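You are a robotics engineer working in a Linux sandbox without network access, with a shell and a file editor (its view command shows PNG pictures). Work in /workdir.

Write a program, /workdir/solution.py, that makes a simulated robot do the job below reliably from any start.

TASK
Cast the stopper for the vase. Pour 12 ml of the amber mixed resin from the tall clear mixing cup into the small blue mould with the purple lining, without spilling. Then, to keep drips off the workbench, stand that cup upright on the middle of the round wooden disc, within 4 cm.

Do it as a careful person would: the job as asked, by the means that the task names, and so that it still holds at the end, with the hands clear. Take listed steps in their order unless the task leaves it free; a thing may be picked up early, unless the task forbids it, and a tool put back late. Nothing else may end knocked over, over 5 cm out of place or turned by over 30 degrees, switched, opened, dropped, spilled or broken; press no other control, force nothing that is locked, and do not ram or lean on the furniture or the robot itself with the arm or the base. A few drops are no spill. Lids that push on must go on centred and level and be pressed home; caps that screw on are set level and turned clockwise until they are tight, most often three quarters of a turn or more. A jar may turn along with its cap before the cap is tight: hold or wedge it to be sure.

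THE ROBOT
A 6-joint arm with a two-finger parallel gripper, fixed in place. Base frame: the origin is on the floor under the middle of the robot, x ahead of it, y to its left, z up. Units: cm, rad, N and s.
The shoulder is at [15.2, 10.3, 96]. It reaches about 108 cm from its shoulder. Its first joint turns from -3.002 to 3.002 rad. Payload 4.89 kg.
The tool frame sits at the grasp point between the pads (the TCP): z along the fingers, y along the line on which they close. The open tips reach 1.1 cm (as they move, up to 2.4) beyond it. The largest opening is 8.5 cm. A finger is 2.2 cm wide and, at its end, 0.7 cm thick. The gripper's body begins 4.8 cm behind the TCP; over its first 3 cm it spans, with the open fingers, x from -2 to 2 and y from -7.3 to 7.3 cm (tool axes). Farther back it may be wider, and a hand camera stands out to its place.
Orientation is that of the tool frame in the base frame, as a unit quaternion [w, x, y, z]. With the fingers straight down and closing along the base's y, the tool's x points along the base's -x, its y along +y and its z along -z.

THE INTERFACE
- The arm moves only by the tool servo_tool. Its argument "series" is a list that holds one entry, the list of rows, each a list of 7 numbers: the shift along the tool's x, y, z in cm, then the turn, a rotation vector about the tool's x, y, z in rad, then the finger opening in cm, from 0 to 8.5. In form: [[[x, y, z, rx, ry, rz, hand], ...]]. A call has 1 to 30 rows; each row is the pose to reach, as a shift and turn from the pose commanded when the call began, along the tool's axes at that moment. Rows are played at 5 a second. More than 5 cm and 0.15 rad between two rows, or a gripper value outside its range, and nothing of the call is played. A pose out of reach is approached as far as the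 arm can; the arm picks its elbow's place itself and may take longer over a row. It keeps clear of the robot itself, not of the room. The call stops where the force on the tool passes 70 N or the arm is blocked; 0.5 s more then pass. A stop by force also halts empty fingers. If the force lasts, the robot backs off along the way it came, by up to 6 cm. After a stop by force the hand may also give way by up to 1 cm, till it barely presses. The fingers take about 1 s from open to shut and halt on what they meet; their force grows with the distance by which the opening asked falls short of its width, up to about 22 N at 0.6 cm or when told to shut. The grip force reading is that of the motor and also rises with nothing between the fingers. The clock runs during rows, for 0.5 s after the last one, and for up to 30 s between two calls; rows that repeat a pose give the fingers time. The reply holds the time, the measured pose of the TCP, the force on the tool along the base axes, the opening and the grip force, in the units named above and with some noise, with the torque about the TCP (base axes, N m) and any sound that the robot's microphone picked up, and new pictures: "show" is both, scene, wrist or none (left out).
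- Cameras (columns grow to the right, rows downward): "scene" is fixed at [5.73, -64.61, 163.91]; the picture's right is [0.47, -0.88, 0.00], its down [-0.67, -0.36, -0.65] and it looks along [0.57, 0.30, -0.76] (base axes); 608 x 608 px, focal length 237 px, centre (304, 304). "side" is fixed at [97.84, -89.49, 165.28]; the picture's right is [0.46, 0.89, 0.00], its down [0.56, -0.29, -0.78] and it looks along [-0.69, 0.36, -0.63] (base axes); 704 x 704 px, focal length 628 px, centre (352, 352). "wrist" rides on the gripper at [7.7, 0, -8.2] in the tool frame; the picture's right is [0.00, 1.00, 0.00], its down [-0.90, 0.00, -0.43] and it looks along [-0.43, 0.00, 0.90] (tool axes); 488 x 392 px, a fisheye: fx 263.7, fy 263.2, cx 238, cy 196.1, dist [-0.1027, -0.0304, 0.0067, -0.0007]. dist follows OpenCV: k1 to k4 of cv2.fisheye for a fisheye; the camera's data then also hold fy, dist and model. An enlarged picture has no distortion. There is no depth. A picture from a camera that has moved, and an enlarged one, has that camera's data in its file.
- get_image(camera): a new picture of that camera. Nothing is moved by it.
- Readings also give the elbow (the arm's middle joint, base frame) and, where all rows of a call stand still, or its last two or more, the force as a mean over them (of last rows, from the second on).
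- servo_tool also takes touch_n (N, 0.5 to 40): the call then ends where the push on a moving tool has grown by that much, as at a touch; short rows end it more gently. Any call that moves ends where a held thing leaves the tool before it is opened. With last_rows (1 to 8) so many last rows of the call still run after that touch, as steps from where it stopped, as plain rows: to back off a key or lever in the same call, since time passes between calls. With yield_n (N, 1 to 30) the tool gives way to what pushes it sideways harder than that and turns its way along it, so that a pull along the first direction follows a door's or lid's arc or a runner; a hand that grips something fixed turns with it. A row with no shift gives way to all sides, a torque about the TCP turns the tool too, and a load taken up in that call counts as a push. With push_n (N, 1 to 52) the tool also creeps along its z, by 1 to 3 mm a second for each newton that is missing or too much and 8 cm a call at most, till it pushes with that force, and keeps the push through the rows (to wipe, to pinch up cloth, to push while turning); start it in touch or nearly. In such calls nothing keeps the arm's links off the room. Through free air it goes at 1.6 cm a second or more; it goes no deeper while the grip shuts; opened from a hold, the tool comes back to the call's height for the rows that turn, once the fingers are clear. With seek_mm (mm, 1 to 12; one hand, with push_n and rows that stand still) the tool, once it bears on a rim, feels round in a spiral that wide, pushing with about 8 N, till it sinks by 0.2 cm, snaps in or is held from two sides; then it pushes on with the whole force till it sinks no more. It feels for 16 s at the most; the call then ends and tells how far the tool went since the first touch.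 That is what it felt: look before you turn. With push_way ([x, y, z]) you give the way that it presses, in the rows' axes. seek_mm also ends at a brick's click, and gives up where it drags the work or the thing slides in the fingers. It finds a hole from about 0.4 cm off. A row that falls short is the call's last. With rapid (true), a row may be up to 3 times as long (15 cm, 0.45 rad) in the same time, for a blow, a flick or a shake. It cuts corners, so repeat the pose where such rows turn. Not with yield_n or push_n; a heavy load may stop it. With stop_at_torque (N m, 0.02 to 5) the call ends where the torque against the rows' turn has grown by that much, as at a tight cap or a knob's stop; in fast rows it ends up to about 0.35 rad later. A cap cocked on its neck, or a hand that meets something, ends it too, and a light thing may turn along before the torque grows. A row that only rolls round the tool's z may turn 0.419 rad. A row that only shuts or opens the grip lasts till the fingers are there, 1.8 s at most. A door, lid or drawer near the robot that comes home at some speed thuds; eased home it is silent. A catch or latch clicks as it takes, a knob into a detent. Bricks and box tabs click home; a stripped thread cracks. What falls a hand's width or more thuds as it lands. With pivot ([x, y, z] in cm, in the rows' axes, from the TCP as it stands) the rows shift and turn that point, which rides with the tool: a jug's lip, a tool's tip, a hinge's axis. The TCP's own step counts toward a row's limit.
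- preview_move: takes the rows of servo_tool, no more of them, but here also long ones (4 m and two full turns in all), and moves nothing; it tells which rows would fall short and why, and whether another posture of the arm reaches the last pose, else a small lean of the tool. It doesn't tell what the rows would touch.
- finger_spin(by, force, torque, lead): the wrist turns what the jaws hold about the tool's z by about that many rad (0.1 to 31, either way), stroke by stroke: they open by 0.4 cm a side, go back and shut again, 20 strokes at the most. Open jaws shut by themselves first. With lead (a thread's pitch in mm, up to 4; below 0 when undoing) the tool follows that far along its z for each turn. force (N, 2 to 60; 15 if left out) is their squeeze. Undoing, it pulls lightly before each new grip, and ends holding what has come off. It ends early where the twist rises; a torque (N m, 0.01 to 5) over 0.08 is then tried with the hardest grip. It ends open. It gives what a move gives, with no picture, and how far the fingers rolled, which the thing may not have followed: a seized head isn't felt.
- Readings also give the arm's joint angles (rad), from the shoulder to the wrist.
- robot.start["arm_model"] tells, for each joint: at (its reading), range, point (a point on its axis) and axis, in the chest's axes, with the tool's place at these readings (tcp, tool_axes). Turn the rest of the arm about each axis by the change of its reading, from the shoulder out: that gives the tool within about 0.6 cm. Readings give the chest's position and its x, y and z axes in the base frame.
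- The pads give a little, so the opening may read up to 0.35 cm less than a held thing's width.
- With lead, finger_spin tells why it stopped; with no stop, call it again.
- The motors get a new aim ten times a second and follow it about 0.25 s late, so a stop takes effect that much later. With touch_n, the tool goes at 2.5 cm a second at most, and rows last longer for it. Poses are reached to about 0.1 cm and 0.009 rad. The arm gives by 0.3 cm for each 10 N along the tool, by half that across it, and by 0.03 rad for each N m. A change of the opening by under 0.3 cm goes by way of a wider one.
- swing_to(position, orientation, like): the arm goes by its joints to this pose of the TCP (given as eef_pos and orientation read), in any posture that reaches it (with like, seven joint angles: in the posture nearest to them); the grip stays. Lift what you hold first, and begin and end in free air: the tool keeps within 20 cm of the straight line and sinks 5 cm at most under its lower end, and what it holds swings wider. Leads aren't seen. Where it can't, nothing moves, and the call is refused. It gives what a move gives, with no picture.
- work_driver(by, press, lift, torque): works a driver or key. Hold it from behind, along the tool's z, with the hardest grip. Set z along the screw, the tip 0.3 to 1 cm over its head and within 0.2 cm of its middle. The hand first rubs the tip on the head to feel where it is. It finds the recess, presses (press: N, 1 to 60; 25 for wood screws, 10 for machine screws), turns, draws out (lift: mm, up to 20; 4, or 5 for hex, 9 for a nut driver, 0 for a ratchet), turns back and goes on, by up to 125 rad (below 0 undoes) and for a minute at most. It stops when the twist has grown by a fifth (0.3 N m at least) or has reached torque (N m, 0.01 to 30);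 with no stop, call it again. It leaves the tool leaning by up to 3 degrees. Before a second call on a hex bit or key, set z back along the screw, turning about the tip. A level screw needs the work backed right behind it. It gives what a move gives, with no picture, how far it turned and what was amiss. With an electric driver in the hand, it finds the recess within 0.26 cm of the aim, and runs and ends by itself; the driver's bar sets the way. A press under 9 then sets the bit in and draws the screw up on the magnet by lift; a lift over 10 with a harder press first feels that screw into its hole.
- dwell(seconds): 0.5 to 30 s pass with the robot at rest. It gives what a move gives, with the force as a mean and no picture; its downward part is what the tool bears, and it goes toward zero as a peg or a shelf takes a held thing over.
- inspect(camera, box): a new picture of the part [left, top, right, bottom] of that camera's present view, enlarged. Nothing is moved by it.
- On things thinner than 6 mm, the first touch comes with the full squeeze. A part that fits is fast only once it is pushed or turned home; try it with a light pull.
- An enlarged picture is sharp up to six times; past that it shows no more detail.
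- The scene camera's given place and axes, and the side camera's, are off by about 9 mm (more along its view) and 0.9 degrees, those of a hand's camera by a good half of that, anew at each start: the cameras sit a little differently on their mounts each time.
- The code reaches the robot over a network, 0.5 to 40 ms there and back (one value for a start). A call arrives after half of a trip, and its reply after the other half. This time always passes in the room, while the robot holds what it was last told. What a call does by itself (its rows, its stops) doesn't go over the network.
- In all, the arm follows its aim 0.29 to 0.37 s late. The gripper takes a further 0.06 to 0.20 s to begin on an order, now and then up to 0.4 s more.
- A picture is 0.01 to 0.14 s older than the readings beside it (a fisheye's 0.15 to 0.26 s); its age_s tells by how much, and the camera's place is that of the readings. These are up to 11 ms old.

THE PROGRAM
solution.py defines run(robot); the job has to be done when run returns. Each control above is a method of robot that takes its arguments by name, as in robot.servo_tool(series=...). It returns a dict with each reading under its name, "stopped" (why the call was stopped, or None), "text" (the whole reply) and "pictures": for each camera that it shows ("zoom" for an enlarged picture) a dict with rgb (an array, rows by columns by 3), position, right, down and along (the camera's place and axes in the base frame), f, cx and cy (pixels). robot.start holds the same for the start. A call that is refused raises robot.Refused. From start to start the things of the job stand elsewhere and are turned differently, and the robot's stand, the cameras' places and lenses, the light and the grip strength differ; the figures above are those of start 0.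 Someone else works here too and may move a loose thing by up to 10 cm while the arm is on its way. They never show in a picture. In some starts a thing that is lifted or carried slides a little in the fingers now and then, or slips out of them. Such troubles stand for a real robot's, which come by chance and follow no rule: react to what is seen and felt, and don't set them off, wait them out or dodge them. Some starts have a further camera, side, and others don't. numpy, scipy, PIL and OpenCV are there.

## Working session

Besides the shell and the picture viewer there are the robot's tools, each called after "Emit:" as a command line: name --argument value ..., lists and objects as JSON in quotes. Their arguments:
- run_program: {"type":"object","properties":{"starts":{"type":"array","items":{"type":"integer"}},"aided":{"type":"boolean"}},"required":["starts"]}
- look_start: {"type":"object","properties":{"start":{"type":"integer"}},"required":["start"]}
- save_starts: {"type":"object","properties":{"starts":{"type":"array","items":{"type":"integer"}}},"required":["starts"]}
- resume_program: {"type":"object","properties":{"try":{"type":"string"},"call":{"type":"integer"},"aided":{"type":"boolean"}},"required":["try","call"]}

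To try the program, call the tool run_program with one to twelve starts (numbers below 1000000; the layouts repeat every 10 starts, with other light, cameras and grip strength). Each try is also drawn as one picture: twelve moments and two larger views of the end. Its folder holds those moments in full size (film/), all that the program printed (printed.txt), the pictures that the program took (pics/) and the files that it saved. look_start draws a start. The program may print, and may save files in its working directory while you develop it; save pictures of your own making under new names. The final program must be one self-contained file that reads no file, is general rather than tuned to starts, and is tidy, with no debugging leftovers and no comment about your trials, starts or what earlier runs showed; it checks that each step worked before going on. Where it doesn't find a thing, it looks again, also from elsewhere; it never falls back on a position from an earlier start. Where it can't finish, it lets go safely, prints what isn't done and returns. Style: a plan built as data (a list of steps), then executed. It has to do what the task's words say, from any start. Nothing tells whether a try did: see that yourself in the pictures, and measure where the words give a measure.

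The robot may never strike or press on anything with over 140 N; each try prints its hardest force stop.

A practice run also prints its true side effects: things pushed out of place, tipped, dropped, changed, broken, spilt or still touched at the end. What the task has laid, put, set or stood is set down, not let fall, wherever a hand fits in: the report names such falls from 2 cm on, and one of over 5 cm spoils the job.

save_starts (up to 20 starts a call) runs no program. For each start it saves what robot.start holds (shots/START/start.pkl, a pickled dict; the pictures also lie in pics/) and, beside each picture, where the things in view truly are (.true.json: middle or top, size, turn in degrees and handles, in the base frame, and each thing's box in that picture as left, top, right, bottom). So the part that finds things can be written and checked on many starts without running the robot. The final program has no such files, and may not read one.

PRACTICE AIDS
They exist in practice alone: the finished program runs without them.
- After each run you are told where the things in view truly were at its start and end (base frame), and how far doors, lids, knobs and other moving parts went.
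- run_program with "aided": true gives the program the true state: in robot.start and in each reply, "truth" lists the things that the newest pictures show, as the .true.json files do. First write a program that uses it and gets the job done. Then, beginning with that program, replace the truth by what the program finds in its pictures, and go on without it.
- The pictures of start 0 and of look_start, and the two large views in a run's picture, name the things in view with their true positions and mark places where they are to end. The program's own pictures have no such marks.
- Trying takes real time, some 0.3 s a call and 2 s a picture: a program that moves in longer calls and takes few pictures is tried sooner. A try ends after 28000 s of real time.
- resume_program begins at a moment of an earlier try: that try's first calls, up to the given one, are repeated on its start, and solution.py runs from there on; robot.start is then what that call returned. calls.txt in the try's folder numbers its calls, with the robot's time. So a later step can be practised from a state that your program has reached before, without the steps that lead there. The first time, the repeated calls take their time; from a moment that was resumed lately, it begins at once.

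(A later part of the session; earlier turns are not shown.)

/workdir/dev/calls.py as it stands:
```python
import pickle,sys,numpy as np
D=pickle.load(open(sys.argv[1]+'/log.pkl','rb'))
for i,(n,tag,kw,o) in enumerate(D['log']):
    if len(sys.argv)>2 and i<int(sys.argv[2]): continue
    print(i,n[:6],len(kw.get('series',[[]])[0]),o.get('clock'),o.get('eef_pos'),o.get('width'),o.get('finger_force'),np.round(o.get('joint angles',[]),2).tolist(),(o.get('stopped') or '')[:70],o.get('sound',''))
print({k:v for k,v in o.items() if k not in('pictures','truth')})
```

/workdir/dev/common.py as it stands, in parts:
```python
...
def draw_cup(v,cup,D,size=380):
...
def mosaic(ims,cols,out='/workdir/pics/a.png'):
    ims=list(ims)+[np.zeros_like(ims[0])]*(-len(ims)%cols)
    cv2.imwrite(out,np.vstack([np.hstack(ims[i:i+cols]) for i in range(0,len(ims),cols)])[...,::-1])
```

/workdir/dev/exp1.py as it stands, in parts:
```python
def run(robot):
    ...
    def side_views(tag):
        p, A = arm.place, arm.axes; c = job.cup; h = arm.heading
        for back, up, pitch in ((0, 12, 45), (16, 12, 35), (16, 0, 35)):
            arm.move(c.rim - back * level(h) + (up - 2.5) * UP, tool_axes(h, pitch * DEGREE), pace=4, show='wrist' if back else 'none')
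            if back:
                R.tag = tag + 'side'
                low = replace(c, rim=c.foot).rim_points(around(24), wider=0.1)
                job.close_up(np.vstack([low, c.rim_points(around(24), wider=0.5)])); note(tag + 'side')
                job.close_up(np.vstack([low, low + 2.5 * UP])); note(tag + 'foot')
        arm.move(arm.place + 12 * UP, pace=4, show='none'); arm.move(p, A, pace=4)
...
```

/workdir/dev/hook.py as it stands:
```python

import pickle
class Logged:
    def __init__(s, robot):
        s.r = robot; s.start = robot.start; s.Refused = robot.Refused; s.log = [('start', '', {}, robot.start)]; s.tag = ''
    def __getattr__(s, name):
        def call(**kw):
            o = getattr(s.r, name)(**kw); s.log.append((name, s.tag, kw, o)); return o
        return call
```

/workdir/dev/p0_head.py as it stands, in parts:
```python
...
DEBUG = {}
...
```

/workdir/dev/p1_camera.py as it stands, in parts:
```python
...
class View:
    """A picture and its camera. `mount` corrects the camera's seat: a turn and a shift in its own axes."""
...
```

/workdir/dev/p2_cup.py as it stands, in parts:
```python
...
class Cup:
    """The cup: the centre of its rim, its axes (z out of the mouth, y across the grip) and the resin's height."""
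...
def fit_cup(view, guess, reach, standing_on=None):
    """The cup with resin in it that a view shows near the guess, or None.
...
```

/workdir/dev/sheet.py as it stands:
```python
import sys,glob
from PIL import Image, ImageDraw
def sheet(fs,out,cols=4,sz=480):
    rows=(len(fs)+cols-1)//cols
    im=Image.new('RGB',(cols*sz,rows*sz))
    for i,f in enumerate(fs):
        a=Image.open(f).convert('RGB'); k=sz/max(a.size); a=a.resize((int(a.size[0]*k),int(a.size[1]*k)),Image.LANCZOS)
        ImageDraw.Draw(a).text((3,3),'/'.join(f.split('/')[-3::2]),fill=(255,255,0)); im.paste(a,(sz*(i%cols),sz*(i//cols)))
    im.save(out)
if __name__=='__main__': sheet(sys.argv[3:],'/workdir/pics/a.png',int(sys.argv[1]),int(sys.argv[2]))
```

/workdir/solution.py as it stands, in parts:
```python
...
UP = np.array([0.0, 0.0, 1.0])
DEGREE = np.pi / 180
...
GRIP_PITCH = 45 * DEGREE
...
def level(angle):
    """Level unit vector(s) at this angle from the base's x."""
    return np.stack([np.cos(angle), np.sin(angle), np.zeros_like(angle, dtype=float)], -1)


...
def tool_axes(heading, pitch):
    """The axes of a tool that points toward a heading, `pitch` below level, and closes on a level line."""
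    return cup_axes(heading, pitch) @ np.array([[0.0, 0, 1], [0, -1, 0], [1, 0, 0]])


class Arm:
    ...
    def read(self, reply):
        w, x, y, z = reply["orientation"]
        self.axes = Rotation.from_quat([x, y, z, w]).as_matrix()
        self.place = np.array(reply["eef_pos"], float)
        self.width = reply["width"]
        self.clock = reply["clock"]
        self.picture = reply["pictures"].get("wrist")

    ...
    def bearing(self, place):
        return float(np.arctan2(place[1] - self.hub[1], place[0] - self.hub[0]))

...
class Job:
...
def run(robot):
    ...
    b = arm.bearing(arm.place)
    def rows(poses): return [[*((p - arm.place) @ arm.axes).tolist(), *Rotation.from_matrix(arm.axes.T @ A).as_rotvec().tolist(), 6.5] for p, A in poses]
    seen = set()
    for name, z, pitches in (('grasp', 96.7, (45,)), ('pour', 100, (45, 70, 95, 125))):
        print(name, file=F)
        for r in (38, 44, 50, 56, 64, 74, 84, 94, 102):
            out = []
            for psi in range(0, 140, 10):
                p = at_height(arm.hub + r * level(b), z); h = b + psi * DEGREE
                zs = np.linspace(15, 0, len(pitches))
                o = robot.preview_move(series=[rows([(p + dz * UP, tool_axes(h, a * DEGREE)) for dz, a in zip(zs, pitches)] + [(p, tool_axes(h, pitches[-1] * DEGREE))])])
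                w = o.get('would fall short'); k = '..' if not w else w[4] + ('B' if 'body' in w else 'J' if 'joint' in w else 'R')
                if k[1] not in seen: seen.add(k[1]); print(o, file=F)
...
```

```bash
cd /workdir && cat runs/008_start20/log.txt
```

```text
grasp
{'stopped': None, 'text': "would fall short: row 2 (row 2: the arm would meet the robot's body; short by 1.4 cm and 0.0 rad; no clear posture reaches the last pose from here; it does with the tool turned by [0.105, -0.157, 0.192] rad about the base axes)", 'would fall short': "row 2 (row 2: the arm would meet the robot's body; short by 1.4 cm and 0.0 rad; no clear posture reaches the last pose from here; it does with the tool turned by [0.105, -0.157, 0.192] rad about the base axes)", 'truth': [{'name': 'mixing cup', 'centre': [24.9, -56.7, 94.7], 'size': [7.4, 7.3, 9.5], 'yaw': 121.0, 'tilt': 0, 'foot_top_z': [90.0, 99.5]}, {'name': 'silicone mould', 'centre': [50.3, -39.8, 93.1], 'size': [4.8, 4.8, 3.8], 'yaw': 0.0, 'tilt': 0, 'foot_top_z': [91.2, 95.0]}, {'name': 'round table top', 'centre': [31.2, -82.6, 90.9], 'size': [22.0, 22.0, 1.8], 'yaw': 44.0, 'tilt': 0, 'foot_top_z': [90.0, 91.8]}, {'name': 'measuring cup', 'centre': [46.4, -57.5, 91.6], 'size': [4.2, 4.2, 3.2], 'yaw': 20.0, 'tilt': 0, 'foot_top_z': [90.0, 93.2]}, {'name': 'crumpled cling film', 'centre': [49.8, -39.8, 91.8], 'corners': [[50.6, -36.0, 91.3], [45.8, -40.4, 91.3], [49.6, -44.3, 91.8], [54.5, -39.4, 91.2]], 'top_z': 93.9}, {'name': 'bottle cap', 'centre': [9.5, -57.4, 101.5], 'size': [2.7, 2.7, 1.6], 'yaw': 40.0, 'tilt': 0, 'foot_top_z': [100.7, 102.3]}, {'name': 'measuring cup', 'centre': [53.2, -56.9, 91.6], 'size': [4.2, 4.2, 3.2], 'yaw': 150.0, 'tilt': 0, 'foot_top_z': [90.0, 93.2]}, {'name': 'wood splint', 'centre':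 [43.4, -34.3, 90.2], 'size': [4.2, 0.6, 0.2], 'yaw': 4.0, 'tilt': 0, 'foot_top_z': [90.1, 90.3]}, {'name': 'plywood offcut', 'centre': [54.1, -41.5, 90.6], 'size': [17.5, 13.0, 1.2], 'yaw': 4.0, 'tilt': 0, 'foot_top_z': [90.0, 91.2]}, {'name': 'masking tape', 'centre': [21.7, -37.0, 91.7], 'size': [11.2, 11.2, 3.4], 'yaw': 10.0, 'tilt': 0, 'foot_top_z': [90.0, 93.4]}, {'name': 'putty plug', 'centre': [54.4, -77.1, 100.7], 'size': [3.5, 3.4, 2.6], 'yaw': 0.0, 'tilt': 0, 'foot_top_z': [99.4, 102.0]}, {'name': 'paper towel', 'centre': [44.6, -30.6, 89.6], 'corners': [[35.8, -19.3, 82.8], [28.3, -38.5, 90.0], [53.6, -46.2, 90.0], [60.9, -22.3, 89.9]], 'top_z': 90.2, 'own_corners': [[28.3, -38.5, 90.0], [53.6, -46.2, 90.0], [60.9, -22.3, 89.9], [35.8, -19.3, 82.8]], 'lies_open': 0.95}, {'name': 'hardener bottle', 'centre': [9.5, -57.4, 96.0], 'size': [4.2, 4.2, 12.0], 'yaw': 40.0, 'tilt': 0, 'foot_top_z': [90.0, 101.9]}, {'name': 'bottle cap', 'centre': [5.6, -62.8, 101.5], 'size': [2.7, 2.7, 1.6], 'yaw': 40.0, 'tilt': 0, 'foot_top_z': [100.7, 102.3]}, {'name': 'putty scrap', 'centre': [15.0, -62.9, 90.1], 'size': [2.0, 0.7, 0.2], 'yaw': 0.0, 'tilt': 0, 'foot_top_z': [90.0, 90.2]}, {'name': 'vase', 'centre': [54.4, -77.1, 96.0], 'size': [10.0, 9.8, 11.9], 'yaw': 0.0, 'tilt': 0, 'foot_top_z': [90.0, 101.9]}], 'pictures': {}}
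{'stopped': None, 'text': 'every row is in reach', 'every row is in reach': '', 'truth': [{'name': 'mixing cup', 'centre': [24.9, -56.7, 94.7], 'size': [7.4, 7.3, 9.5], 'yaw': 121.0, 'tilt': 0, 'foot_top_z': [90.0, 99.5]}, {'name': 'silicone mould', 'centre': [50.3, -39.8, 93.1], 'size': [4.8, 4.8, 3.8], 'yaw': 0.0, 'tilt': 0, 'foot_top_z': [91.2, 95.0]}, {'name': 'round table top', 'centre': [31.2, -82.6, 90.9], 'size': [22.0, 22.0, 1.8], 'yaw': 44.0, 'tilt': 0, 'foot_top_z': [90.0, 91.8]}, {'name': 'measuring cup', 'centre': [46.4, -57.5, 91.6], 'size': [4.2, 4.2, 3.2], 'yaw': 20.0, 'tilt': 0, 'foot_top_z': [90.0, 93.2]}, {'name': 'crumpled cling film', 'centre': [49.8, -39.8, 91.8], 'corners': [[50.6, -36.0, 91.3], [45.8, -40.4, 91.3], [49.6, -44.3, 91.8], [54.5, -39.4, 91.2]], 'top_z': 93.9}, {'name': 'bottle cap', 'centre': [9.5, -57.4, 101.5], 'size': [2.7, 2.7, 1.6], 'yaw': 40.0, 'tilt': 0, 'foot_top_z': [100.7, 102.3]}, {'name': 'measuring cup', 'centre': [53.2, -56.9, 91.6], 'size': [4.2, 4.2, 3.2], 'yaw': 150.0, 'tilt': 0, 'foot_top_z': [90.0, 93.2]}, {'name': 'wood splint', 'centre': [43.4, -34.3, 90.2], 'size': [4.2, 0.6, 0.2], 'yaw': 4.0, 'tilt': 0, 'foot_top_z': [90.1, 90.3]}, {'name': 'plywood offcut', 'centre': [54.1, -41.5, 90.6], 'size': [17.5, 13.0, 1.2], 'yaw': 4.0, 'tilt': 0, 'foot_top_z': [90.0, 91.2]}, {'name': 'masking tape', 'centre': [21.7, -37.0, 91.7], 'size': [11.2, 11.2, 3.4], 'yaw': 10.0, 'tilt': 0, 'foot_top_z': [90.0, 93.4]}, {'name': 'putty plug', 'centre': [54.4, -77.1, 100.7], 'size': [3.5, 3.4, 2.6], 'yaw': 0.0, 'tilt': 0, 'foot_top_z': [99.4, 102.0]}, {'name': 'paper towel', 'centre': [44.6, -30.6, 89.6], 'corners': [[35.8, -19.3, 82.8], [28.3, -38.5, 90.0], [53.6, -46.2, 90.0], [60.9, -22.3, 89.9]], 'top_z': 90.2, 'own_corners': [[28.3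, -38.5, 90.0], [53.6, -46.2, 90.0], [60.9, -22.3, 89.9], [35.8, -19.3, 82.8]], 'lies_open': 0.95}, {'name': 'hardener bottle', 'centre': [9.5, -57.4, 96.0], 'size': [4.2, 4.2, 12.0], 'yaw': 40.0, 'tilt': 0, 'foot_top_z': [90.0, 101.9]}, {'name': 'bottle cap', 'centre': [5.6, -62.8, 101.5], 'size': [2.7, 2.7, 1.6], 'yaw': 40.0, 'tilt': 0, 'foot_top_z': [100.7, 102.3]}, {'name': 'putty scrap', 'centre': [15.0, -62.9, 90.1], 'size': [2.0, 0.7, 0.2], 'yaw': 0.0, 'tilt': 0, 'foot_top_z': [90.0, 90.2]}, {'name': 'vase', 'centre': [54.4, -77.1, 96.0], 'size': [10.0, 9.8, 11.9], 'yaw': 0.0, 'tilt': 0, 'foot_top_z': [90.0, 101.9]}], 'pictures': {}}
  38 2B 2B .. .. .. .. .. .. .. .. .. .. .. ..
  44 .. .. .. .. .. .. .. .. .. .. .. .. .. ..
  50 .. .. .. .. .. .. .. .. .. .. .. .. .. ..
  56 .. .. .. .. .. .. .. .. .. .. .. .. .. ..
  64 .. .. .. .. .. .. .. .. .. .. .. .. .. ..
{'stopped': None, 'text': 'would fall short: row 1, 2 (row 1: joint 3 at its end (1 is at the shoulder); short by 1.8 cm and 0.14 rad; another posture of the arm reaches the last pose)', 'would fall short': 'row 1, 2 (row 1: joint 3 at its end (1 is at the shoulder); short by 1.8 cm and 0.14 rad; another posture of the arm reaches the last pose)', 'truth': [{'name': 'mixing cup', 'centre': [24.9, -56.7, 94.7], 'size': [7.4, 7.3, 9.5], 'yaw': 121.0, 'tilt': 0, 'foot_top_z': [90.0, 99.5]}, {'name': 'silicone mould', 'centre': [50.3, -39.8, 93.1], 'size': [4.8, 4.8, 3.8], 'yaw': 0.0, 'tilt': 0, 'foot_top_z': [91.2, 95.0]}, {'name': 'round table top', 'centre': [31.2, -82.6, 90.9], 'size': [22.0, 22.0, 1.8], 'yaw': 44.0, 'tilt': 0, 'foot_top_z': [90.0, 91.8]}, {'name': 'measuring cup', 'centre': [46.4, -57.5, 91.6], 'size': [4.2, 4.2, 3.2], 'yaw': 20.0, 'tilt': 0, 'foot_top_z': [90.0, 93.2]}, {'name': 'crumpled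 cling film', 'centre': [49.8, -39.8, 91.8], 'corners': [[50.6, -36.0, 91.3], [45.8, -40.4, 91.3], [49.6, -44.3, 91.8], [54.5, -39.4, 91.2]], 'top_z': 93.9}, {'name': 'bottle cap', 'centre': [9.5, -57.4, 101.5], 'size': [2.7, 2.7, 1.6], 'yaw': 40.0, 'tilt': 0, 'foot_top_z': [100.7, 102.3]}, {'name': 'measuring cup', 'centre': [53.2, -56.9, 91.6], 'size': [4.2, 4.2, 3.2], 'yaw': 150.0, 'tilt': 0, 'foot_top_z': [90.0, 93.2]}, {'name': 'wood splint', 'centre': [43.4, -34.3, 90.2], 'size': [4.2, 0.6, 0.2], 'yaw': 4.0, 'tilt': 0, 'foot_top_z': [90.1, 90.3]}, {'name': 'plywood offcut', 'centre': [54.1, -41.5, 90.6], 'size': [17.5, 13.0, 1.2], 'yaw': 4.0, 'tilt': 0, 'foot_top_z': [90.0, 91.2]}, {'name': 'masking tape', 'centre': [21.7, -37.0, 91.7], 'size': [11.2, 11.2, 3.4], 'yaw': 10.0, 'tilt': 0, 'foot_top_z': [90.0, 93.4]}, {'name': 'putty plug', 'centre': [54.4, -77.1, 100.7], 'size': [3.5, 3.4, 2.6], 'yaw': 0.0, 'tilt': 0, 'foot_top_z': [99.4, 102.0]}, {'name': 'paper towel', 'centre': [44.6, -30.6, 89.6], 'corners': [[35.8, -19.3, 82.8], [28.3, -38.5, 90.0], [53.6, -46.2, 90.0], [60.9, -22.3, 89.9]], 'top_z': 90.2, 'own_corners': [[28.3, -38.5, 90.0], [53.6, -46.2, 90.0], [60.9, -22.3, 89.9], [35.8, -19.3, 82.8]], 'lies_open': 0.95}, {'name': 'hardener bottle', 'centre': [9.5, -57.4, 96.0], 'size': [4.2, 4.2, 12.0], 'yaw': 40.0, 'tilt': 0, 'foot_top_z': [90.0, 101.9]}, {'name': 'bottle cap', 'centre': [5.6, -62.8, 101.5], 'size': [2.7, 2.7, 1.6], 'yaw': 40.0, 'tilt': 0, 'foot_top_z': [100.7, 102.3]}, {'name': 'putty scrap', 'centre': [15.0, -62.9, 90.1], 'size': [2.0, 0.7, 0.2], 'yaw': 0.0, 'tilt': 0, 'foot_top_z': [90.0, 90.2]}, {'name': 'vase', 'centre': [54.4, -77.1, 96.0], 'size': [10.0, 9.8, 11.9], 'yaw': 0.0, 'tilt': 0, 'foot_top_z': [90.0, 101.9]}], 'pictures': {}}
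  74 .. .. .. .. .. .. .. .. .. .. .. .. 1J 1J
  84 .. .. .. .. .. .. .. .. .. 1J 1J 1J 1J 1J
  94 .. .. .. .. .. .. .. 1J 1J 1J 1J 1J 1J 1J
 102 .. .. .. 1J 1J 1J 1J 1J 1J 1J 1J 1J 1J 1J
pour
  38 .. .. .. .. .. .. .. .. .. .. .. .. .. ..
  44 .. .. .. .. .. .. .. .. .. .. .. .. .. ..
  50 .. .. .. .. .. .. .. .. .. .. .. .. .. ..
  56 .. .. .. .. .. .. .. .. .. .. .. .. .. ..
  64 .. .. .. .. .. .. .. .. .. .. .. .. .. ..
  74 4J 4J 4J .. .. .. .. .. .. .. .. 1J 1J 1J
  84 3J 4J 4J 4J 4J 4J 4J 4J .. 1J 1J 1J 1J 1J
  94 3J 2J 2J 2J 2J 2J 1J 1J 1J 1J 1J 1J 1J 1J
 102 1J 1J 1J 1J 1J 1J 1J 1J 1J 1J 1J 1J 1J 1J
```

```bash
cd /workdir && sed -i 's/c = job.cup; h = arm.heading/c = job.cup; h = arm.bearing(c.rim) + 15 * DEGREE/; s/(16, 12, 35), (16, 0, 35)/(16, 12, 45), (16, 0, 45)/' dev/exp1.py && cat dev/p[0-5]_*.py dev/hook.py dev/exp1.py > solution.py
```

```text
(no output)
```

Emit:
run_program --starts '[20,23]' --aided true

```text
start 20: the program crashed; ended at 38 s after 9 calls; force stops 0; side effects: none; picture: runs/009_start20/film.png
truly, at the start (base frame, cm): mixing cup middle [24.9, -56.7, 94.7], turned 121.0 degrees; silicone mould middle [50.3, -39.8, 93.1], turned 0.0 degrees; round table top middle [31.2, -82.6, 90.9], turned 44.0 degrees; bottle cap middle [9.5, -57.4, 101.5], turned 40.0 degrees; bottle cap middle [5.6, -62.8, 101.5], turned 40.0 degrees; hardener bottle middle [9.5, -57.4, 96.0], turned 40.0 degrees; screwdriver middle [11.4, -39.9, 91.5], turned -40.0 degrees; masking tape middle [21.7, -37.0, 91.7], turned 10.0 degrees; resin bottle middle [5.6, -62.8, 96.0], turned 40.0 degrees; sheathing tape middle [-9.9, -44.8, 93.0], turned 58.0 degrees; putty scrap middle [15.0, -62.9, 90.1], turned 0.0 degrees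; stirring stick middle [7.0, -77.0, 90.1], turned 0.0 degrees
truly, at the end (base frame, cm): mixing cup middle [24.9, -56.7, 94.7], turned 121.0 degrees; silicone mould middle [50.3, -39.8, 93.1], turned 0.0 degrees; round table top middle [31.2, -82.6, 90.9], turned 44.0 degrees; bottle cap middle [9.5, -57.4, 101.5], turned 40.0 degrees; hardener bottle middle [9.5, -57.4, 96.0], turned 40.0 degrees; masking tape middle [21.7, -37.0, 91.7], turned 10.0 degrees; bottle cap middle [5.6, -62.8, 101.5], turned 40.0 degrees; resin bottle middle [5.6, -62.8, 96.0], turned 40.0 degrees; putty scrap middle [15.0, -62.9, 90.1], turned 0.0 degrees; screwdriver middle [11.4, -39.9, 91.5], turned -40.0 degrees; sheathing tape middle [-9.9, -44.8, 93.0], turned 58.0 degrees; wood splint middle [43.4, -34.3, 90.2], turned 4.0 degrees; measuring cup middle [46.4, -57.5, 91.6], turned 20.0 degrees; crumpled cling film middle [49.8, -39.8, 91.8]; paper towel middle [44.6, -30.6, 89.6], its own corners [[28.3, -38.5, 90.0], [53.6, -46.2, 90.0], [60.9, -22.3, 89.9], [35.8, -19.3, 82.8]], 95% lying open; stirring stick middle [7.0, -77.0, 90.1], turned 0.0 degrees
truly, parts that move: resin box lid turns from 0 (shut) to 170 (open) degrees: 36.5 at the start, 36.5 to 36.5 on the way, 36.5 at the end
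Traceback (most recent call last):
  File "solution.py", line 863, in run
    side_views('pre')
    ~~~~~~~~~~^^^^^^^
  File "solution.py", line 853, in side_views
    arm.move(c.rim - back * level(h) + (up - 2.5) * UP, tool_axes(h, pitch * DEGREE), pace=4, show='wrist' if back else 'none')
    ~~~~~~~~^^^^^^^^^^^^^^^^^^^^^^^^^^^^^^^^^^^^^^^^^^^^^^^^^^^^^^^^^^^^^^^^^^^^^^^^^^^^^^^^^^^^^^^^^^^^^^^^^^^^^^^^^^^^^^^^^^^
  File "solution.py", line 575, in move
    return self.glide(pose_at, pace, turn_pace, **options)
           ~~~~~~~~~~^^^^^^^^^^^^^^^^^^^^^^^^^^^^^^^^^^^^^
  File "solution.py", line 563, in glide
    return any(self.play([pose_at((leg + t) / legs) for t in ramp ** 2 * (3 - 2 * ramp)],
  File "solution.py", line 563, in <genexpr>
    return any(self.play([pose_at((leg + t) / legs) for t in ramp ** 2 * (3 - 2 * ramp)],
               ~~~~~~~~~^^^^^^^^^^^^^^^^^^^^^^^^^^^^^^^^^^^^^^^^^^^^^^^^^^^^^^^^^^^^^^^^^
  File "solution.py", line 552, in play
    raise Trouble(reply["stopped"] or "the arm fell short of its aim")
<run_path>.Trouble: the arm fell short of its aim

start 23: the program crashed; ended at 37 s after 9 calls; force stops 0; side effects: none; picture: runs/009_start23/film.png
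truly, at the start (base frame, cm): mixing cup middle [25.5, -59.0, 94.7], turned -7.0 degrees; silicone mould middle [45.3, -39.8, 93.1], turned 0.0 degrees; round table top middle [25.7, -88.4, 90.9], turned 123.0 degrees; paper towel middle [39.6, -30.6, 89.6], its own corners [[23.3, -38.5, 90.0], [48.6, -46.2, 90.0], [55.9, -22.3, 89.9], [30.8, -19.3, 82.8]], 95% lying open; wood splint middle [38.4, -34.3, 90.2], turned 4.0 degrees; crumpled cling film middle [44.8, -39.8, 91.8]; plywood offcut middle [49.1, -41.5, 90.6], turned 4.0 degrees; resin box lid middle [72.9, -42.4, 104.2], turned to 36.5 degrees (shut 0.0, open 170.0); taped dowel middle [63.2, -36.2, 90.3], turned -97.0 degrees
truly, at the end (base frame, cm): mixing cup middle [25.5, -59.0, 94.7], turned -7.0 degrees; silicone mould middle [45.3, -39.8, 93.1], turned 0.0 degrees; round table top middle [25.7, -88.4, 90.9], turned 123.0 degrees; bottle cap middle [4.5, -57.4, 101.5], turned 40.0 degrees; masking tape middle [16.7, -37.0, 91.7], turned 10.0 degrees; hardener bottle middle [4.5, -57.4, 96.0], turned 40.0 degrees; bottle cap middle [0.6, -62.8, 101.5], turned 40.0 degrees; putty scrap middle [10.0, -62.9, 90.1], turned 0.0 degrees; resin bottle middle [0.6, -62.8, 96.0], turned 40.0 degrees; screwdriver middle [6.4, -39.9, 91.5], turned -40.0 degrees; measuring cup middle [41.4, -57.5, 91.6], turned 20.0 degrees; wood splint middle [38.4, -34.3, 90.2], turned 4.0 degrees; crumpled cling film middle [44.8, -39.8, 91.8]; paper towel middle [39.6, -30.6, 89.6], its own corners [[23.3, -38.5, 90.0], [48.6, -46.2, 90.0], [55.9, -22.3, 89.9], [30.8, -19.3, 82.8]], 95% lying open; measuring cup middle [48.2, -56.9, 91.6], turned 150.0 degrees; plywood offcut middle [49.1, -41.5, 90.6], turned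 4.0 degrees
truly, parts that move: resin box lid turns from 0 (shut) to 170 (open) degrees: 36.5 at the start, 36.5 to 36.5 on the way, 36.5 at the end
Traceback (most recent call last):
  File "solution.py", line 863, in run
    side_views('pre')
    ~~~~~~~~~~^^^^^^^
  File "solution.py", line 853, in side_views
    arm.move(c.rim - back * level(h) + (up - 2.5) * UP, tool_axes(h, pitch * DEGREE), pace=4, show='wrist' if back else 'none')
    ~~~~~~~~^^^^^^^^^^^^^^^^^^^^^^^^^^^^^^^^^^^^^^^^^^^^^^^^^^^^^^^^^^^^^^^^^^^^^^^^^^^^^^^^^^^^^^^^^^^^^^^^^^^^^^^^^^^^^^^^^^^
  File "solution.py", line 575, in move
    return self.glide(pose_at, pace, turn_pace, **options)
           ~~~~~~~~~~^^^^^^^^^^^^^^^^^^^^^^^^^^^^^^^^^^^^^
  File "solution.py", line 563, in glide
    return any(self.play([pose_at((leg + t) / legs) for t in ramp ** 2 * (3 - 2 * ramp)],
  File "solution.py", line 563, in <genexpr>
    return any(self.play([pose_at((leg + t) / legs) for t in ramp ** 2 * (3 - 2 * ramp)],
               ~~~~~~~~~^^^^^^^^^^^^^^^^^^^^^^^^^^^^^^^^^^^^^^^^^^^^^^^^^^^^^^^^^^^^^^^^^
  File "solution.py", line 552, in play
    raise Trouble(reply["stopped"] or "the arm fell short of its aim")
<run_path>.Trouble: the arm fell short of its aim
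```

```bash
cd /workdir && cat runs/009_start20/log.txt; grep -v '^\[' runs/009_start23/log.txt | sed 's/\[.*\]//'
```

```text
[-0.00817638  0.00681882 -0.00606791  0.08544809  0.01394382 -0.55661327] 89.95193698065265 [ 50.36620209 -39.57335571  94.84554825] [ 31.87951304 -81.71112785  91.8       ]
pre 27.6 8.52 [ 24.83 -56.77  99.66] 0.33 36.35 -0.0001 head 
pre 28.1 8.51  0.16 38.17 0.0001 head 
```

```bash
cd /workdir && sed -i "s/^print({k:v for.*/print([v for k,v in o.items() if 'reach' in k])/" dev/calls.py && python3 dev/calls.py runs/009_start20 6;  python3 dev/calls.py runs/009_start23 8
```

```text
6 servo_ 19 27.6 [25.32, -56.56, 108.92] 8.52 0.0 [-1.77, 0.05, 0.0, 1.9, 2.13, 0.8, 1.82]  
7 inspec 0 None None None None []  
8 servo_ 15 36.0 [24.82, -56.85, 109.18] 8.52 0.0 [-1.67, -0.02, 0.0, 2.08, 2.71, 1.11, 2.62]  
9 servo_ 10 37.9 [18.95, -47.86, 109.07] 8.52 0.0 [-1.88, -0.32, 0.0, 2.3, 2.53, 0.99, 2.42]  
["row 6 (row 6: the arm would meet the robot's body; short by 2.8 cm and 0.0 rad)"]
8 servo_ 15 35.5 [25.39, -59.08, 108.99] 8.51 0.0 [-1.65, 0.04, 0.0, 2.03, 2.73, 1.12, 2.65]  
9 servo_ 10 37.4 [18.86, -48.97, 108.91] 8.51 0.2 [-1.86, -0.28, 0.0, 2.28, 2.57, 1.0, 2.44]  
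["row 6 (row 6: the arm would meet the robot's body; short by 1.6 cm and 0.0 rad)"]
```

View /workdir/runs/009_start20/film.png

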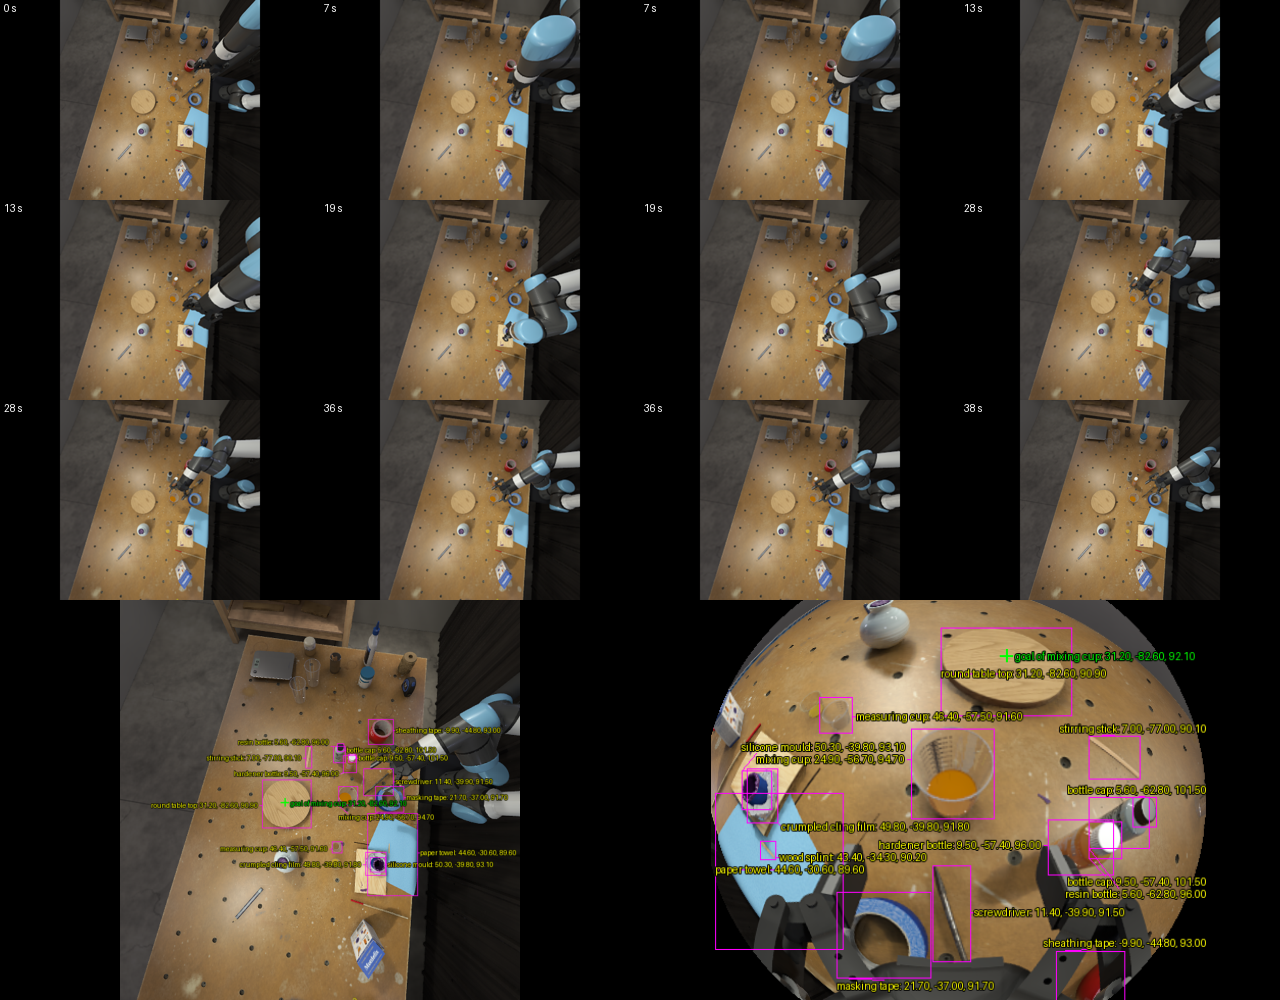

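```bash
cd /workdir && python3 dev/sheet.py 3 440 shots/0/pics/000_side.png shots/2/pics/000_side.png shots/1/pics/000_side.png; python3 - <<'E'
import pickle,numpy as np
for s in range(20):
    o=pickle.load(open(f'/workdir/shots/{s}/start.pkl','rb')); print(s,o['pictures']['scene']['position'],o['eef_pos'])
E
```

```text
0 [  5.73 -64.61 163.91] [48.95, -20.68, 122.8]
1 [ 39.39 -64.82 147.76] [19.64, -44.81, 120.88]
2 [ 22.49 -49.18 148.04] [19.87, 43.05, 121.58]
3 [ 22.17 -64.68 163.66] [2.52, -47.37, 119.65]
4 [  5.5  -64.78 163.73] [34.34, -29.18, 120.97]
5 [ 40.11 -48.94 148.18] [34.79, 30.18, 125.66]
6 [ 22.17 -50.02 163.61] [49.05, -28.17, 121.58]
7 [ 22.5  -64.69 163.59] [47.87, -29.17, 122.6]
8 [ 40.37 -49.01 148.15] [23.38, 41.87, 118.06]
9 [ 39.57 -64.84 163.69] [14.7, -42.11, 121.43]
10 [ 21.85 -64.97 163.61] [-13.88, -76.32, 116.03]
11 [ 39.55 -49.82 147.69] [27.85, -34.17, 119.71]
12 [ 22.74 -49.21 148.2 ] [47.52, 21.64, 122.86]
13 [ 21.7  -50.17 163.65] [-21.64, -74.48, 115.98]
14 [ 21.75 -50.23 163.65] [-17.74, -75.52, 115.99]
15 [ 22.51  64.22 148.  ] [45.49, 13.39, 124.87]
16 [ 39.67 -64.66 163.69] [8.69, -46.28, 116.01]
17 [ 39.51 -50.26 147.73] [-2.76, -55.99, 116.01]
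18 [ 22.5  -63.82 148.78] [25.84, 39.75, 126.11]
19 [  5.51 -64.76 147.73] [21.58, -39.79, 120.89]
```

View /workdir/pics/a.png

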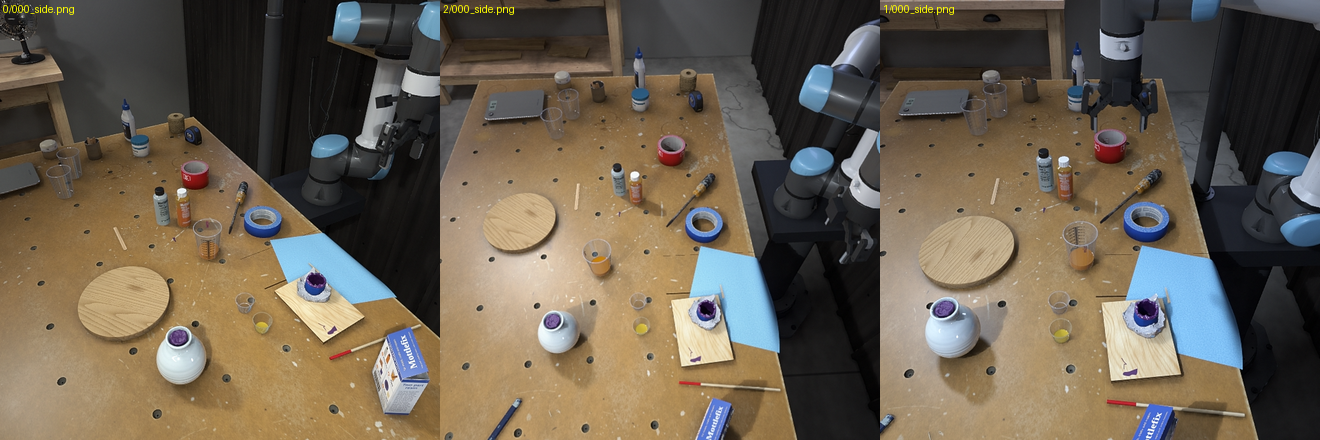

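```bash
cd /workdir && python3 - <<'E'
s=open('dev/exp1.py').read()
s=s.replace("h = arm.bearing(c.rim) + 15 * DEGREE","h = arm.bearing(c.rim) + 15 * DEGREE; way = level(h + np.pi / 2) if tag == 'pre' else -level(h)")
s=s.replace("c.rim - back * level(h)","c.rim + back * way")
s=s.replace("        side_views('pre')\n","""        def rows(poses): return [[*((p - arm.place) @ arm.axes).tolist(), *Rotation.from_matrix(arm.axes.T @ A).as_rotvec().tolist(), 6.5] for p, A in poses]
        for y in (-42, -47, -52, -57, -64) if robot.start['eef_pos'][0] < 13 and robot.start['eef_pos'][0] > 12 else ():
            for x in (8, 14, 20, 26, 32):
                p = np.array([x, y, 96.7]); out = []
                for psi in range(0, 140, 10):
                    A = tool_axes(arm.bearing(p) + psi * DEGREE, GRIP_PITCH)
                    w = robot.preview_move(series=[rows([(p + 15 * UP, A), (p, A)])]).get('would fall short')
                    out.append('..' if not w else w[4] + ('B' if 'body' in w else 'J' if 'joint' in w else 'R'))
                print('%3d %3d' % (x, y), *out, file=F, flush=True)
        side_views('pre')
""")
open('dev/exp1.py','w').write(s)
E
cat dev/p[0-5]_*.py dev/hook.py dev/exp1.py > solution.py
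```

```text
(no output)
```

Emit:
run_program --starts '[20]' --aided true

```text
start 20: the program ran to its end; ended at 217 s after 484 calls; force stops 0; side effects: none; picture: runs/010_start20/film.png
truly, at the start (base frame, cm): mixing cup middle [24.9, -56.7, 94.7], turned 121.0 degrees; silicone mould middle [50.3, -39.8, 93.1], turned 0.0 degrees; round table top middle [31.2, -82.6, 90.9], turned 44.0 degrees; bottle cap middle [9.5, -57.4, 101.5], turned 40.0 degrees; bottle cap middle [5.6, -62.8, 101.5], turned 40.0 degrees; hardener bottle middle [9.5, -57.4, 96.0], turned 40.0 degrees; screwdriver middle [11.4, -39.9, 91.5], turned -40.0 degrees; masking tape middle [21.7, -37.0, 91.7], turned 10.0 degrees; resin bottle middle [5.6, -62.8, 96.0], turned 40.0 degrees; sheathing tape middle [-9.9, -44.8, 93.0], turned 58.0 degrees; putty scrap middle [15.0, -62.9, 90.1], turned 0.0 degrees; stirring stick middle [7.0, -77.0, 90.1], turned 0.0 degrees
truly, at the end (base frame, cm): mixing cup middle [31.1, -82.6, 96.5], turned 101.0 degrees; silicone mould middle [50.3, -39.7, 93.1], turned 0.0 degrees; round table top middle [31.2, -82.6, 90.9], turned 44.0 degrees; putty plug middle [54.4, -77.1, 100.7], turned 0.0 degrees; vase middle [54.4, -77.1, 96.0], turned 0.0 degrees; bottle cap middle [5.6, -62.8, 101.5], turned 40.0 degrees; stirring stick middle [7.0, -77.0, 90.1], turned 0.0 degrees; bottle cap middle [9.5, -57.4, 101.5], turned 40.0 degrees; putty scrap middle [15.0, -62.9, 90.1], turned 0.0 degrees; resin bottle middle [5.6, -62.8, 96.0], turned 40.0 degrees; measuring cup middle [46.4, -57.5, 91.6], turned 20.0 degrees; hardener bottle middle [9.5, -57.4, 96.0], turned 40.0 degrees; measuring cup middle [53.2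, -56.9, 91.6], turned 150.0 degrees
truly, parts that move: resin box lid turns from 0 (shut) to 170 (open) degrees: 36.5 at the start, 36.5 to 36.5 on the way, 36.5 at the end
```

```bash
cd /workdir && cat runs/010_start20/log.txt
```

```text
[-0.00841015  0.00582954 -0.00606276  0.12676985  0.01131386 -0.57384428] 89.93885495969613 [ 50.38210558 -39.57105222  94.82426234] [ 31.89415867 -81.73894701  91.8       ]
pre 27.6 8.52 [ 24.82 -56.8   99.67] 0.27 36.37 -0.0 head 
  8 -42 1B 1B 1B 1B 1B 1B 1B 1B 1B 1B 1B 1B 1B 1B
 14 -42 1B 1B 1B 1B 1B 1B 1B 1B 1B 1B 1B .. .. ..
 20 -42 .. .. 1B 1B 1B 1B 1B 1B .. .. .. .. .. ..
 26 -42 .. .. .. .. .. .. .. .. .. .. .. .. .. ..
 32 -42 .. .. .. .. .. .. .. .. .. .. .. .. .. ..
  8 -47 1B 1B 1B 1B 1B 1B 1B 1B 1B 1B 1B 1B 1B 1B
 14 -47 1B 1B 1B 1B 1B 1B 1B 1B 1B 1B .. .. .. ..
 20 -47 .. .. .. 1B 1B 1B 1B .. .. .. .. .. .. ..
 26 -47 .. .. .. .. .. .. .. .. .. .. .. .. .. ..
 32 -47 .. .. .. .. .. .. .. .. .. .. .. .. .. ..
  8 -52 1B 1B 1B 1B 1B 1B 1B 1B 1B 1B 1B 1B 1B 1B
 14 -52 .. 1B 1B 1B 1B 1B 1B 1B 2B 2B 2B 2B .. ..
 20 -52 .. .. .. 2B 2B .. .. .. .. .. .. .. .. ..
 26 -52 .. .. .. .. .. .. .. .. .. .. .. .. .. ..
 32 -52 .. .. .. .. .. .. .. .. .. .. .. .. .. ..
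  8 -57 .. 1B 1B 1B 1B 1B 1B 1B 1B 1B 1B 1B 1B 1B
 14 -57 .. .. .. .. .. .. .. .. 2B 2B 1B .. .. ..
 20 -57 .. .. .. .. .. .. .. .. .. .. .. .. .. ..
 26 -57 .. .. .. .. .. .. .. .. .. .. .. .. .. ..
 32 -57 .. .. .. .. .. .. .. .. .. .. .. .. .. ..
  8 -64 .. .. .. 2B 1B 1B 1B 1B 1B 1B 1B 1B 1B ..
 14 -64 .. .. .. .. .. 2B 2B 2B 1B 1B .. .. .. ..
 20 -64 .. .. .. .. .. .. .. .. .. .. .. .. .. ..
 26 -64 .. .. .. .. .. .. .. .. .. .. .. .. .. ..
 32 -64 .. .. .. .. .. .. .. .. .. .. .. .. .. ..
preside 46.9 8.52 [ 24.82 -56.8   99.67] 0.27 36.37 -0.0 head 
prefoot 46.9 8.52 [ 24.82 -56.8   99.67] 0.27 36.37 -0.0 head 
preside 49.3 8.52 [ 24.82 -56.8   99.67] 0.27 36.37 -0.0 head 
prefoot 49.3 8.52 [ 24.82 -56.8   99.67] 0.27 36.37 -0.0 head 
t0 69.1 6.86 [ 24.95 -56.8  114.25] 0.27 32.82 0.0157 head 
t20 77.8 6.86 [ 46.71 -40.06 110.12] 20.79 31.47 0.0121 head -6.144
[ 50.38210558 -39.57105222  94.82426234]
t35 81.1 6.86 [ 47.18 -40.04 106.97] 34.46 39.12 0.008 head -4.288
[ 50.5209295  -39.78387157  94.7538775 ]
t45 84.3 6.86 [ 47.78 -40.13 105.32] 45.65 38.48 0.0104 head -2.912
[ 50.50168956 -39.79393667  94.85131934]
t55 87.6 6.86 [ 48.32 -40.14 103.91] 54.26 37.18 0.02 head -1.876
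[ 50.50066215 -39.79611761  94.90245193]
t62 90.6 6.86 [ 48.57 -40.04 102.23] 63.21 30.86 0.0184 head -0.987
[ 50.50631077 -39.78763921  94.89713741]
t66 93.4 6.86 [ 48.77 -40.05 100.85] 66.3 30.13 0.0189 head -0.65
[ 50.49974617 -39.79016846  94.81220761]
t68 95.9 6.86 [ 48.93 -40.02 100.49] 67.22 30.74 0.0323 head -0.527
[ 50.48812903 -39.79085156  94.75690791]
pour 97.9 6.86 [ 48.81 -40.06 100.09] 66.84 32.12 0.021 head -0.53
pour 99.8 6.86 [ 48.91 -40.03 100.01] 67.62 31.71 0.0194 head -0.455
pour 101.7 6.86 [ 48.95 -40.03 100.04] 69.77 26.14 0.017 head -0.38
pour 103.6 6.86 [ 48.94 -39.97 100.1 ] 69.04 30.11 0.0194 head -0.344
pour 105.6 6.86 [ 48.94 -39.96 100.08] 69.27 30.45 0.0208 head -0.31
pour 107.6 6.86 [ 49.13 -40.   100.13] 67.67 32.78 0.0258 head -0.419
pour 109.5 6.86 [ 48.9  -40.09 100.15] 69.3 30.78 0.0246 head -0.297
pour 111.4 6.86 [ 48.96 -39.97 100.02] 70.24 29.11 0.0194 head -0.243
pour 113.4 6.86 [ 49.   -39.97 100.14] 69.82 30.94 0.0187 head -0.238
pour 115.4 6.86 [ 49.06 -39.98 100.13] 69.34 31.57 0.0202 head -0.271
pour 117.4 6.86 [ 49.04 -39.97 100.08] 69.79 31.84 0.0149 head -0.216
pour 119.3 6.86 [ 49.05 -39.97 100.13] 71.07 30.44 0.023 head -0.119
pour 121.3 6.86 [ 49.15 -39.91 100.04] 70.88 31.0 0.0205 head -0.125
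pour 123.3 6.86 [ 49.01 -40.09 100.21] 71.18 30.63 0.0174 head -0.103
pour 125.2 6.86 [ 49.17 -39.94 100.12] 71.0 30.93 0.0209 head -0.114
pour 127.3 6.86 [ 49.21 -40.03 100.09] 71.38 30.86 0.0221 head -0.077
pour 129.2 6.86 [ 49.08 -40.   100.22] 72.43 30.02 0.0202 head 0.008
pour 131.2 6.86 [ 49.14 -39.98 100.17] 72.44 30.39 0.016 head 0.018
pour 133.2 6.86 [ 49.21 -39.97 100.17] 72.62 30.35 0.0252 head 0.035
pour 135.2 6.86 [ 49.19 -39.92 100.16] 72.83 30.69 0.0263 head 0.064
pour 137.2 6.86 [ 49.29 -39.86 100.15] 73.02 29.88 0.0211 head 0.063
pour 139.2 6.86 [ 49.2  -40.03 100.18] 74.12 28.6 0.0245 head 0.136
pour 141.1 6.86 [ 49.24 -40.01 100.15] 74.47 27.04 0.0209 head 0.129
pour 143.0 6.86 [ 49.38 -39.86 100.25] 73.86 26.83 0.0205 head 0.065
pour 145.0 6.86 [ 49.3  -39.95 100.22] 74.49 24.84 0.0201 head 0.075
pour 147.0 6.86 [ 49.37 -40.   100.3 ] 75.48 23.37 0.0308 head 0.13
pour 148.9 6.86 [ 49.28 -39.87 100.15] 75.37 23.06 0.0201 head 0.111
pour 150.9 6.86 [ 49.4  -40.   100.22] 75.92 21.58 0.0178 head 0.124
pour 152.8 6.86 [ 49.4  -40.01 100.21] 76.12 20.13 0.0187 head 0.102
b68 155.8 6.86 [ 49.03 -39.97 100.27] 68.97 20.89 0.0209 head -0.641
b68 158.4 6.86 [ 48.91 -39.99 100.28] 68.4 21.86 0.0214 head -0.674
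b66 161.0 6.86 [ 48.66 -40.04 100.74] 65.28 22.82 0.0191 head -1.009
b62 163.7 6.86 [ 48.65 -40.04 102.03] 62.16 22.93 0.0172 head -1.387
mould62 163.7 6.86 [ 48.65 -40.04 102.03] 62.16 22.93 0.0172 head -1.387
b55 166.7 6.86 [ 48.15 -40.15 103.78] 55.22 26.84 0.0151 head -2.11
b45 170.0 6.86 [ 47.64 -40.21 105.32] 43.97 28.38 0.0098 head -3.48
b35 172.9 6.86 [ 47.14 -40.25 106.91] 34.13 28.54 0.0047 head -4.702
mould35 172.9 6.86 [ 47.14 -40.25 106.91] 34.13 28.54 0.0047 head -4.702
b20 176.5 6.86 [ 47.02 -40.34 110.06] 20.73 24.52 0.0114 head -6.412
b0 180.3 6.86 [ 46.62 -40.39 114.23] 0.37 22.04 0.0161 head 
post 203.5 8.52 [ 31.03 -82.59 101.53] 0.31 24.83 -0.0001 head 
post2 203.5 8.52 [ 30.95 -82.58 101.8 ] 0.29 23.41 -0.0 head 
postside 209.2 8.52 [ 30.95 -82.58 101.8 ] 0.29 23.41 -0.0 head 
postfoot 209.2 8.52 [ 30.95 -82.58 101.8 ] 0.29 23.41 -0.0 head 
postside 211.7 8.52 [ 30.95 -82.58 101.8 ] 0.29 23.41 -0.0 head 
postfoot 211.7 8.52 [ 30.95 -82.58 101.8 ] 0.29 23.41 -0.0 head 
```

```bash
cd /workdir && cat > dev/t_v.py <<'E'
exec(open('/workdir/dev/common.py').read())
D=pickle.load(open(sys.argv[1]+'/log.pkl','rb'))
ims=[]
for k in map(int,sys.argv[3:]):
    tag,i,c=D['cups'][k]; print(k,tag,end='; ')
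    v=View(D['log'][i][3]['pictures']['zoom'],D['mount'])
    if sys.argv[2]=='raw': ims.append(cv2.resize(v.picture['rgb'],(440,440)))
    else:
        cup=fit_cup(v,Cup(**c),0.3); ims.append(draw_cup(v,DEBUG['cup'],DEBUG,440))
mosaic(ims,3)
E
python3 dev/t_v.py runs/010_start20 raw 0 5 8 12 22 30 34 40 43
```

```text
0 pre; 5 t0; 8 t45; 12 t68; 22 pour; 30 pour; 34 pour; 40 pour; 43 b68; 
```

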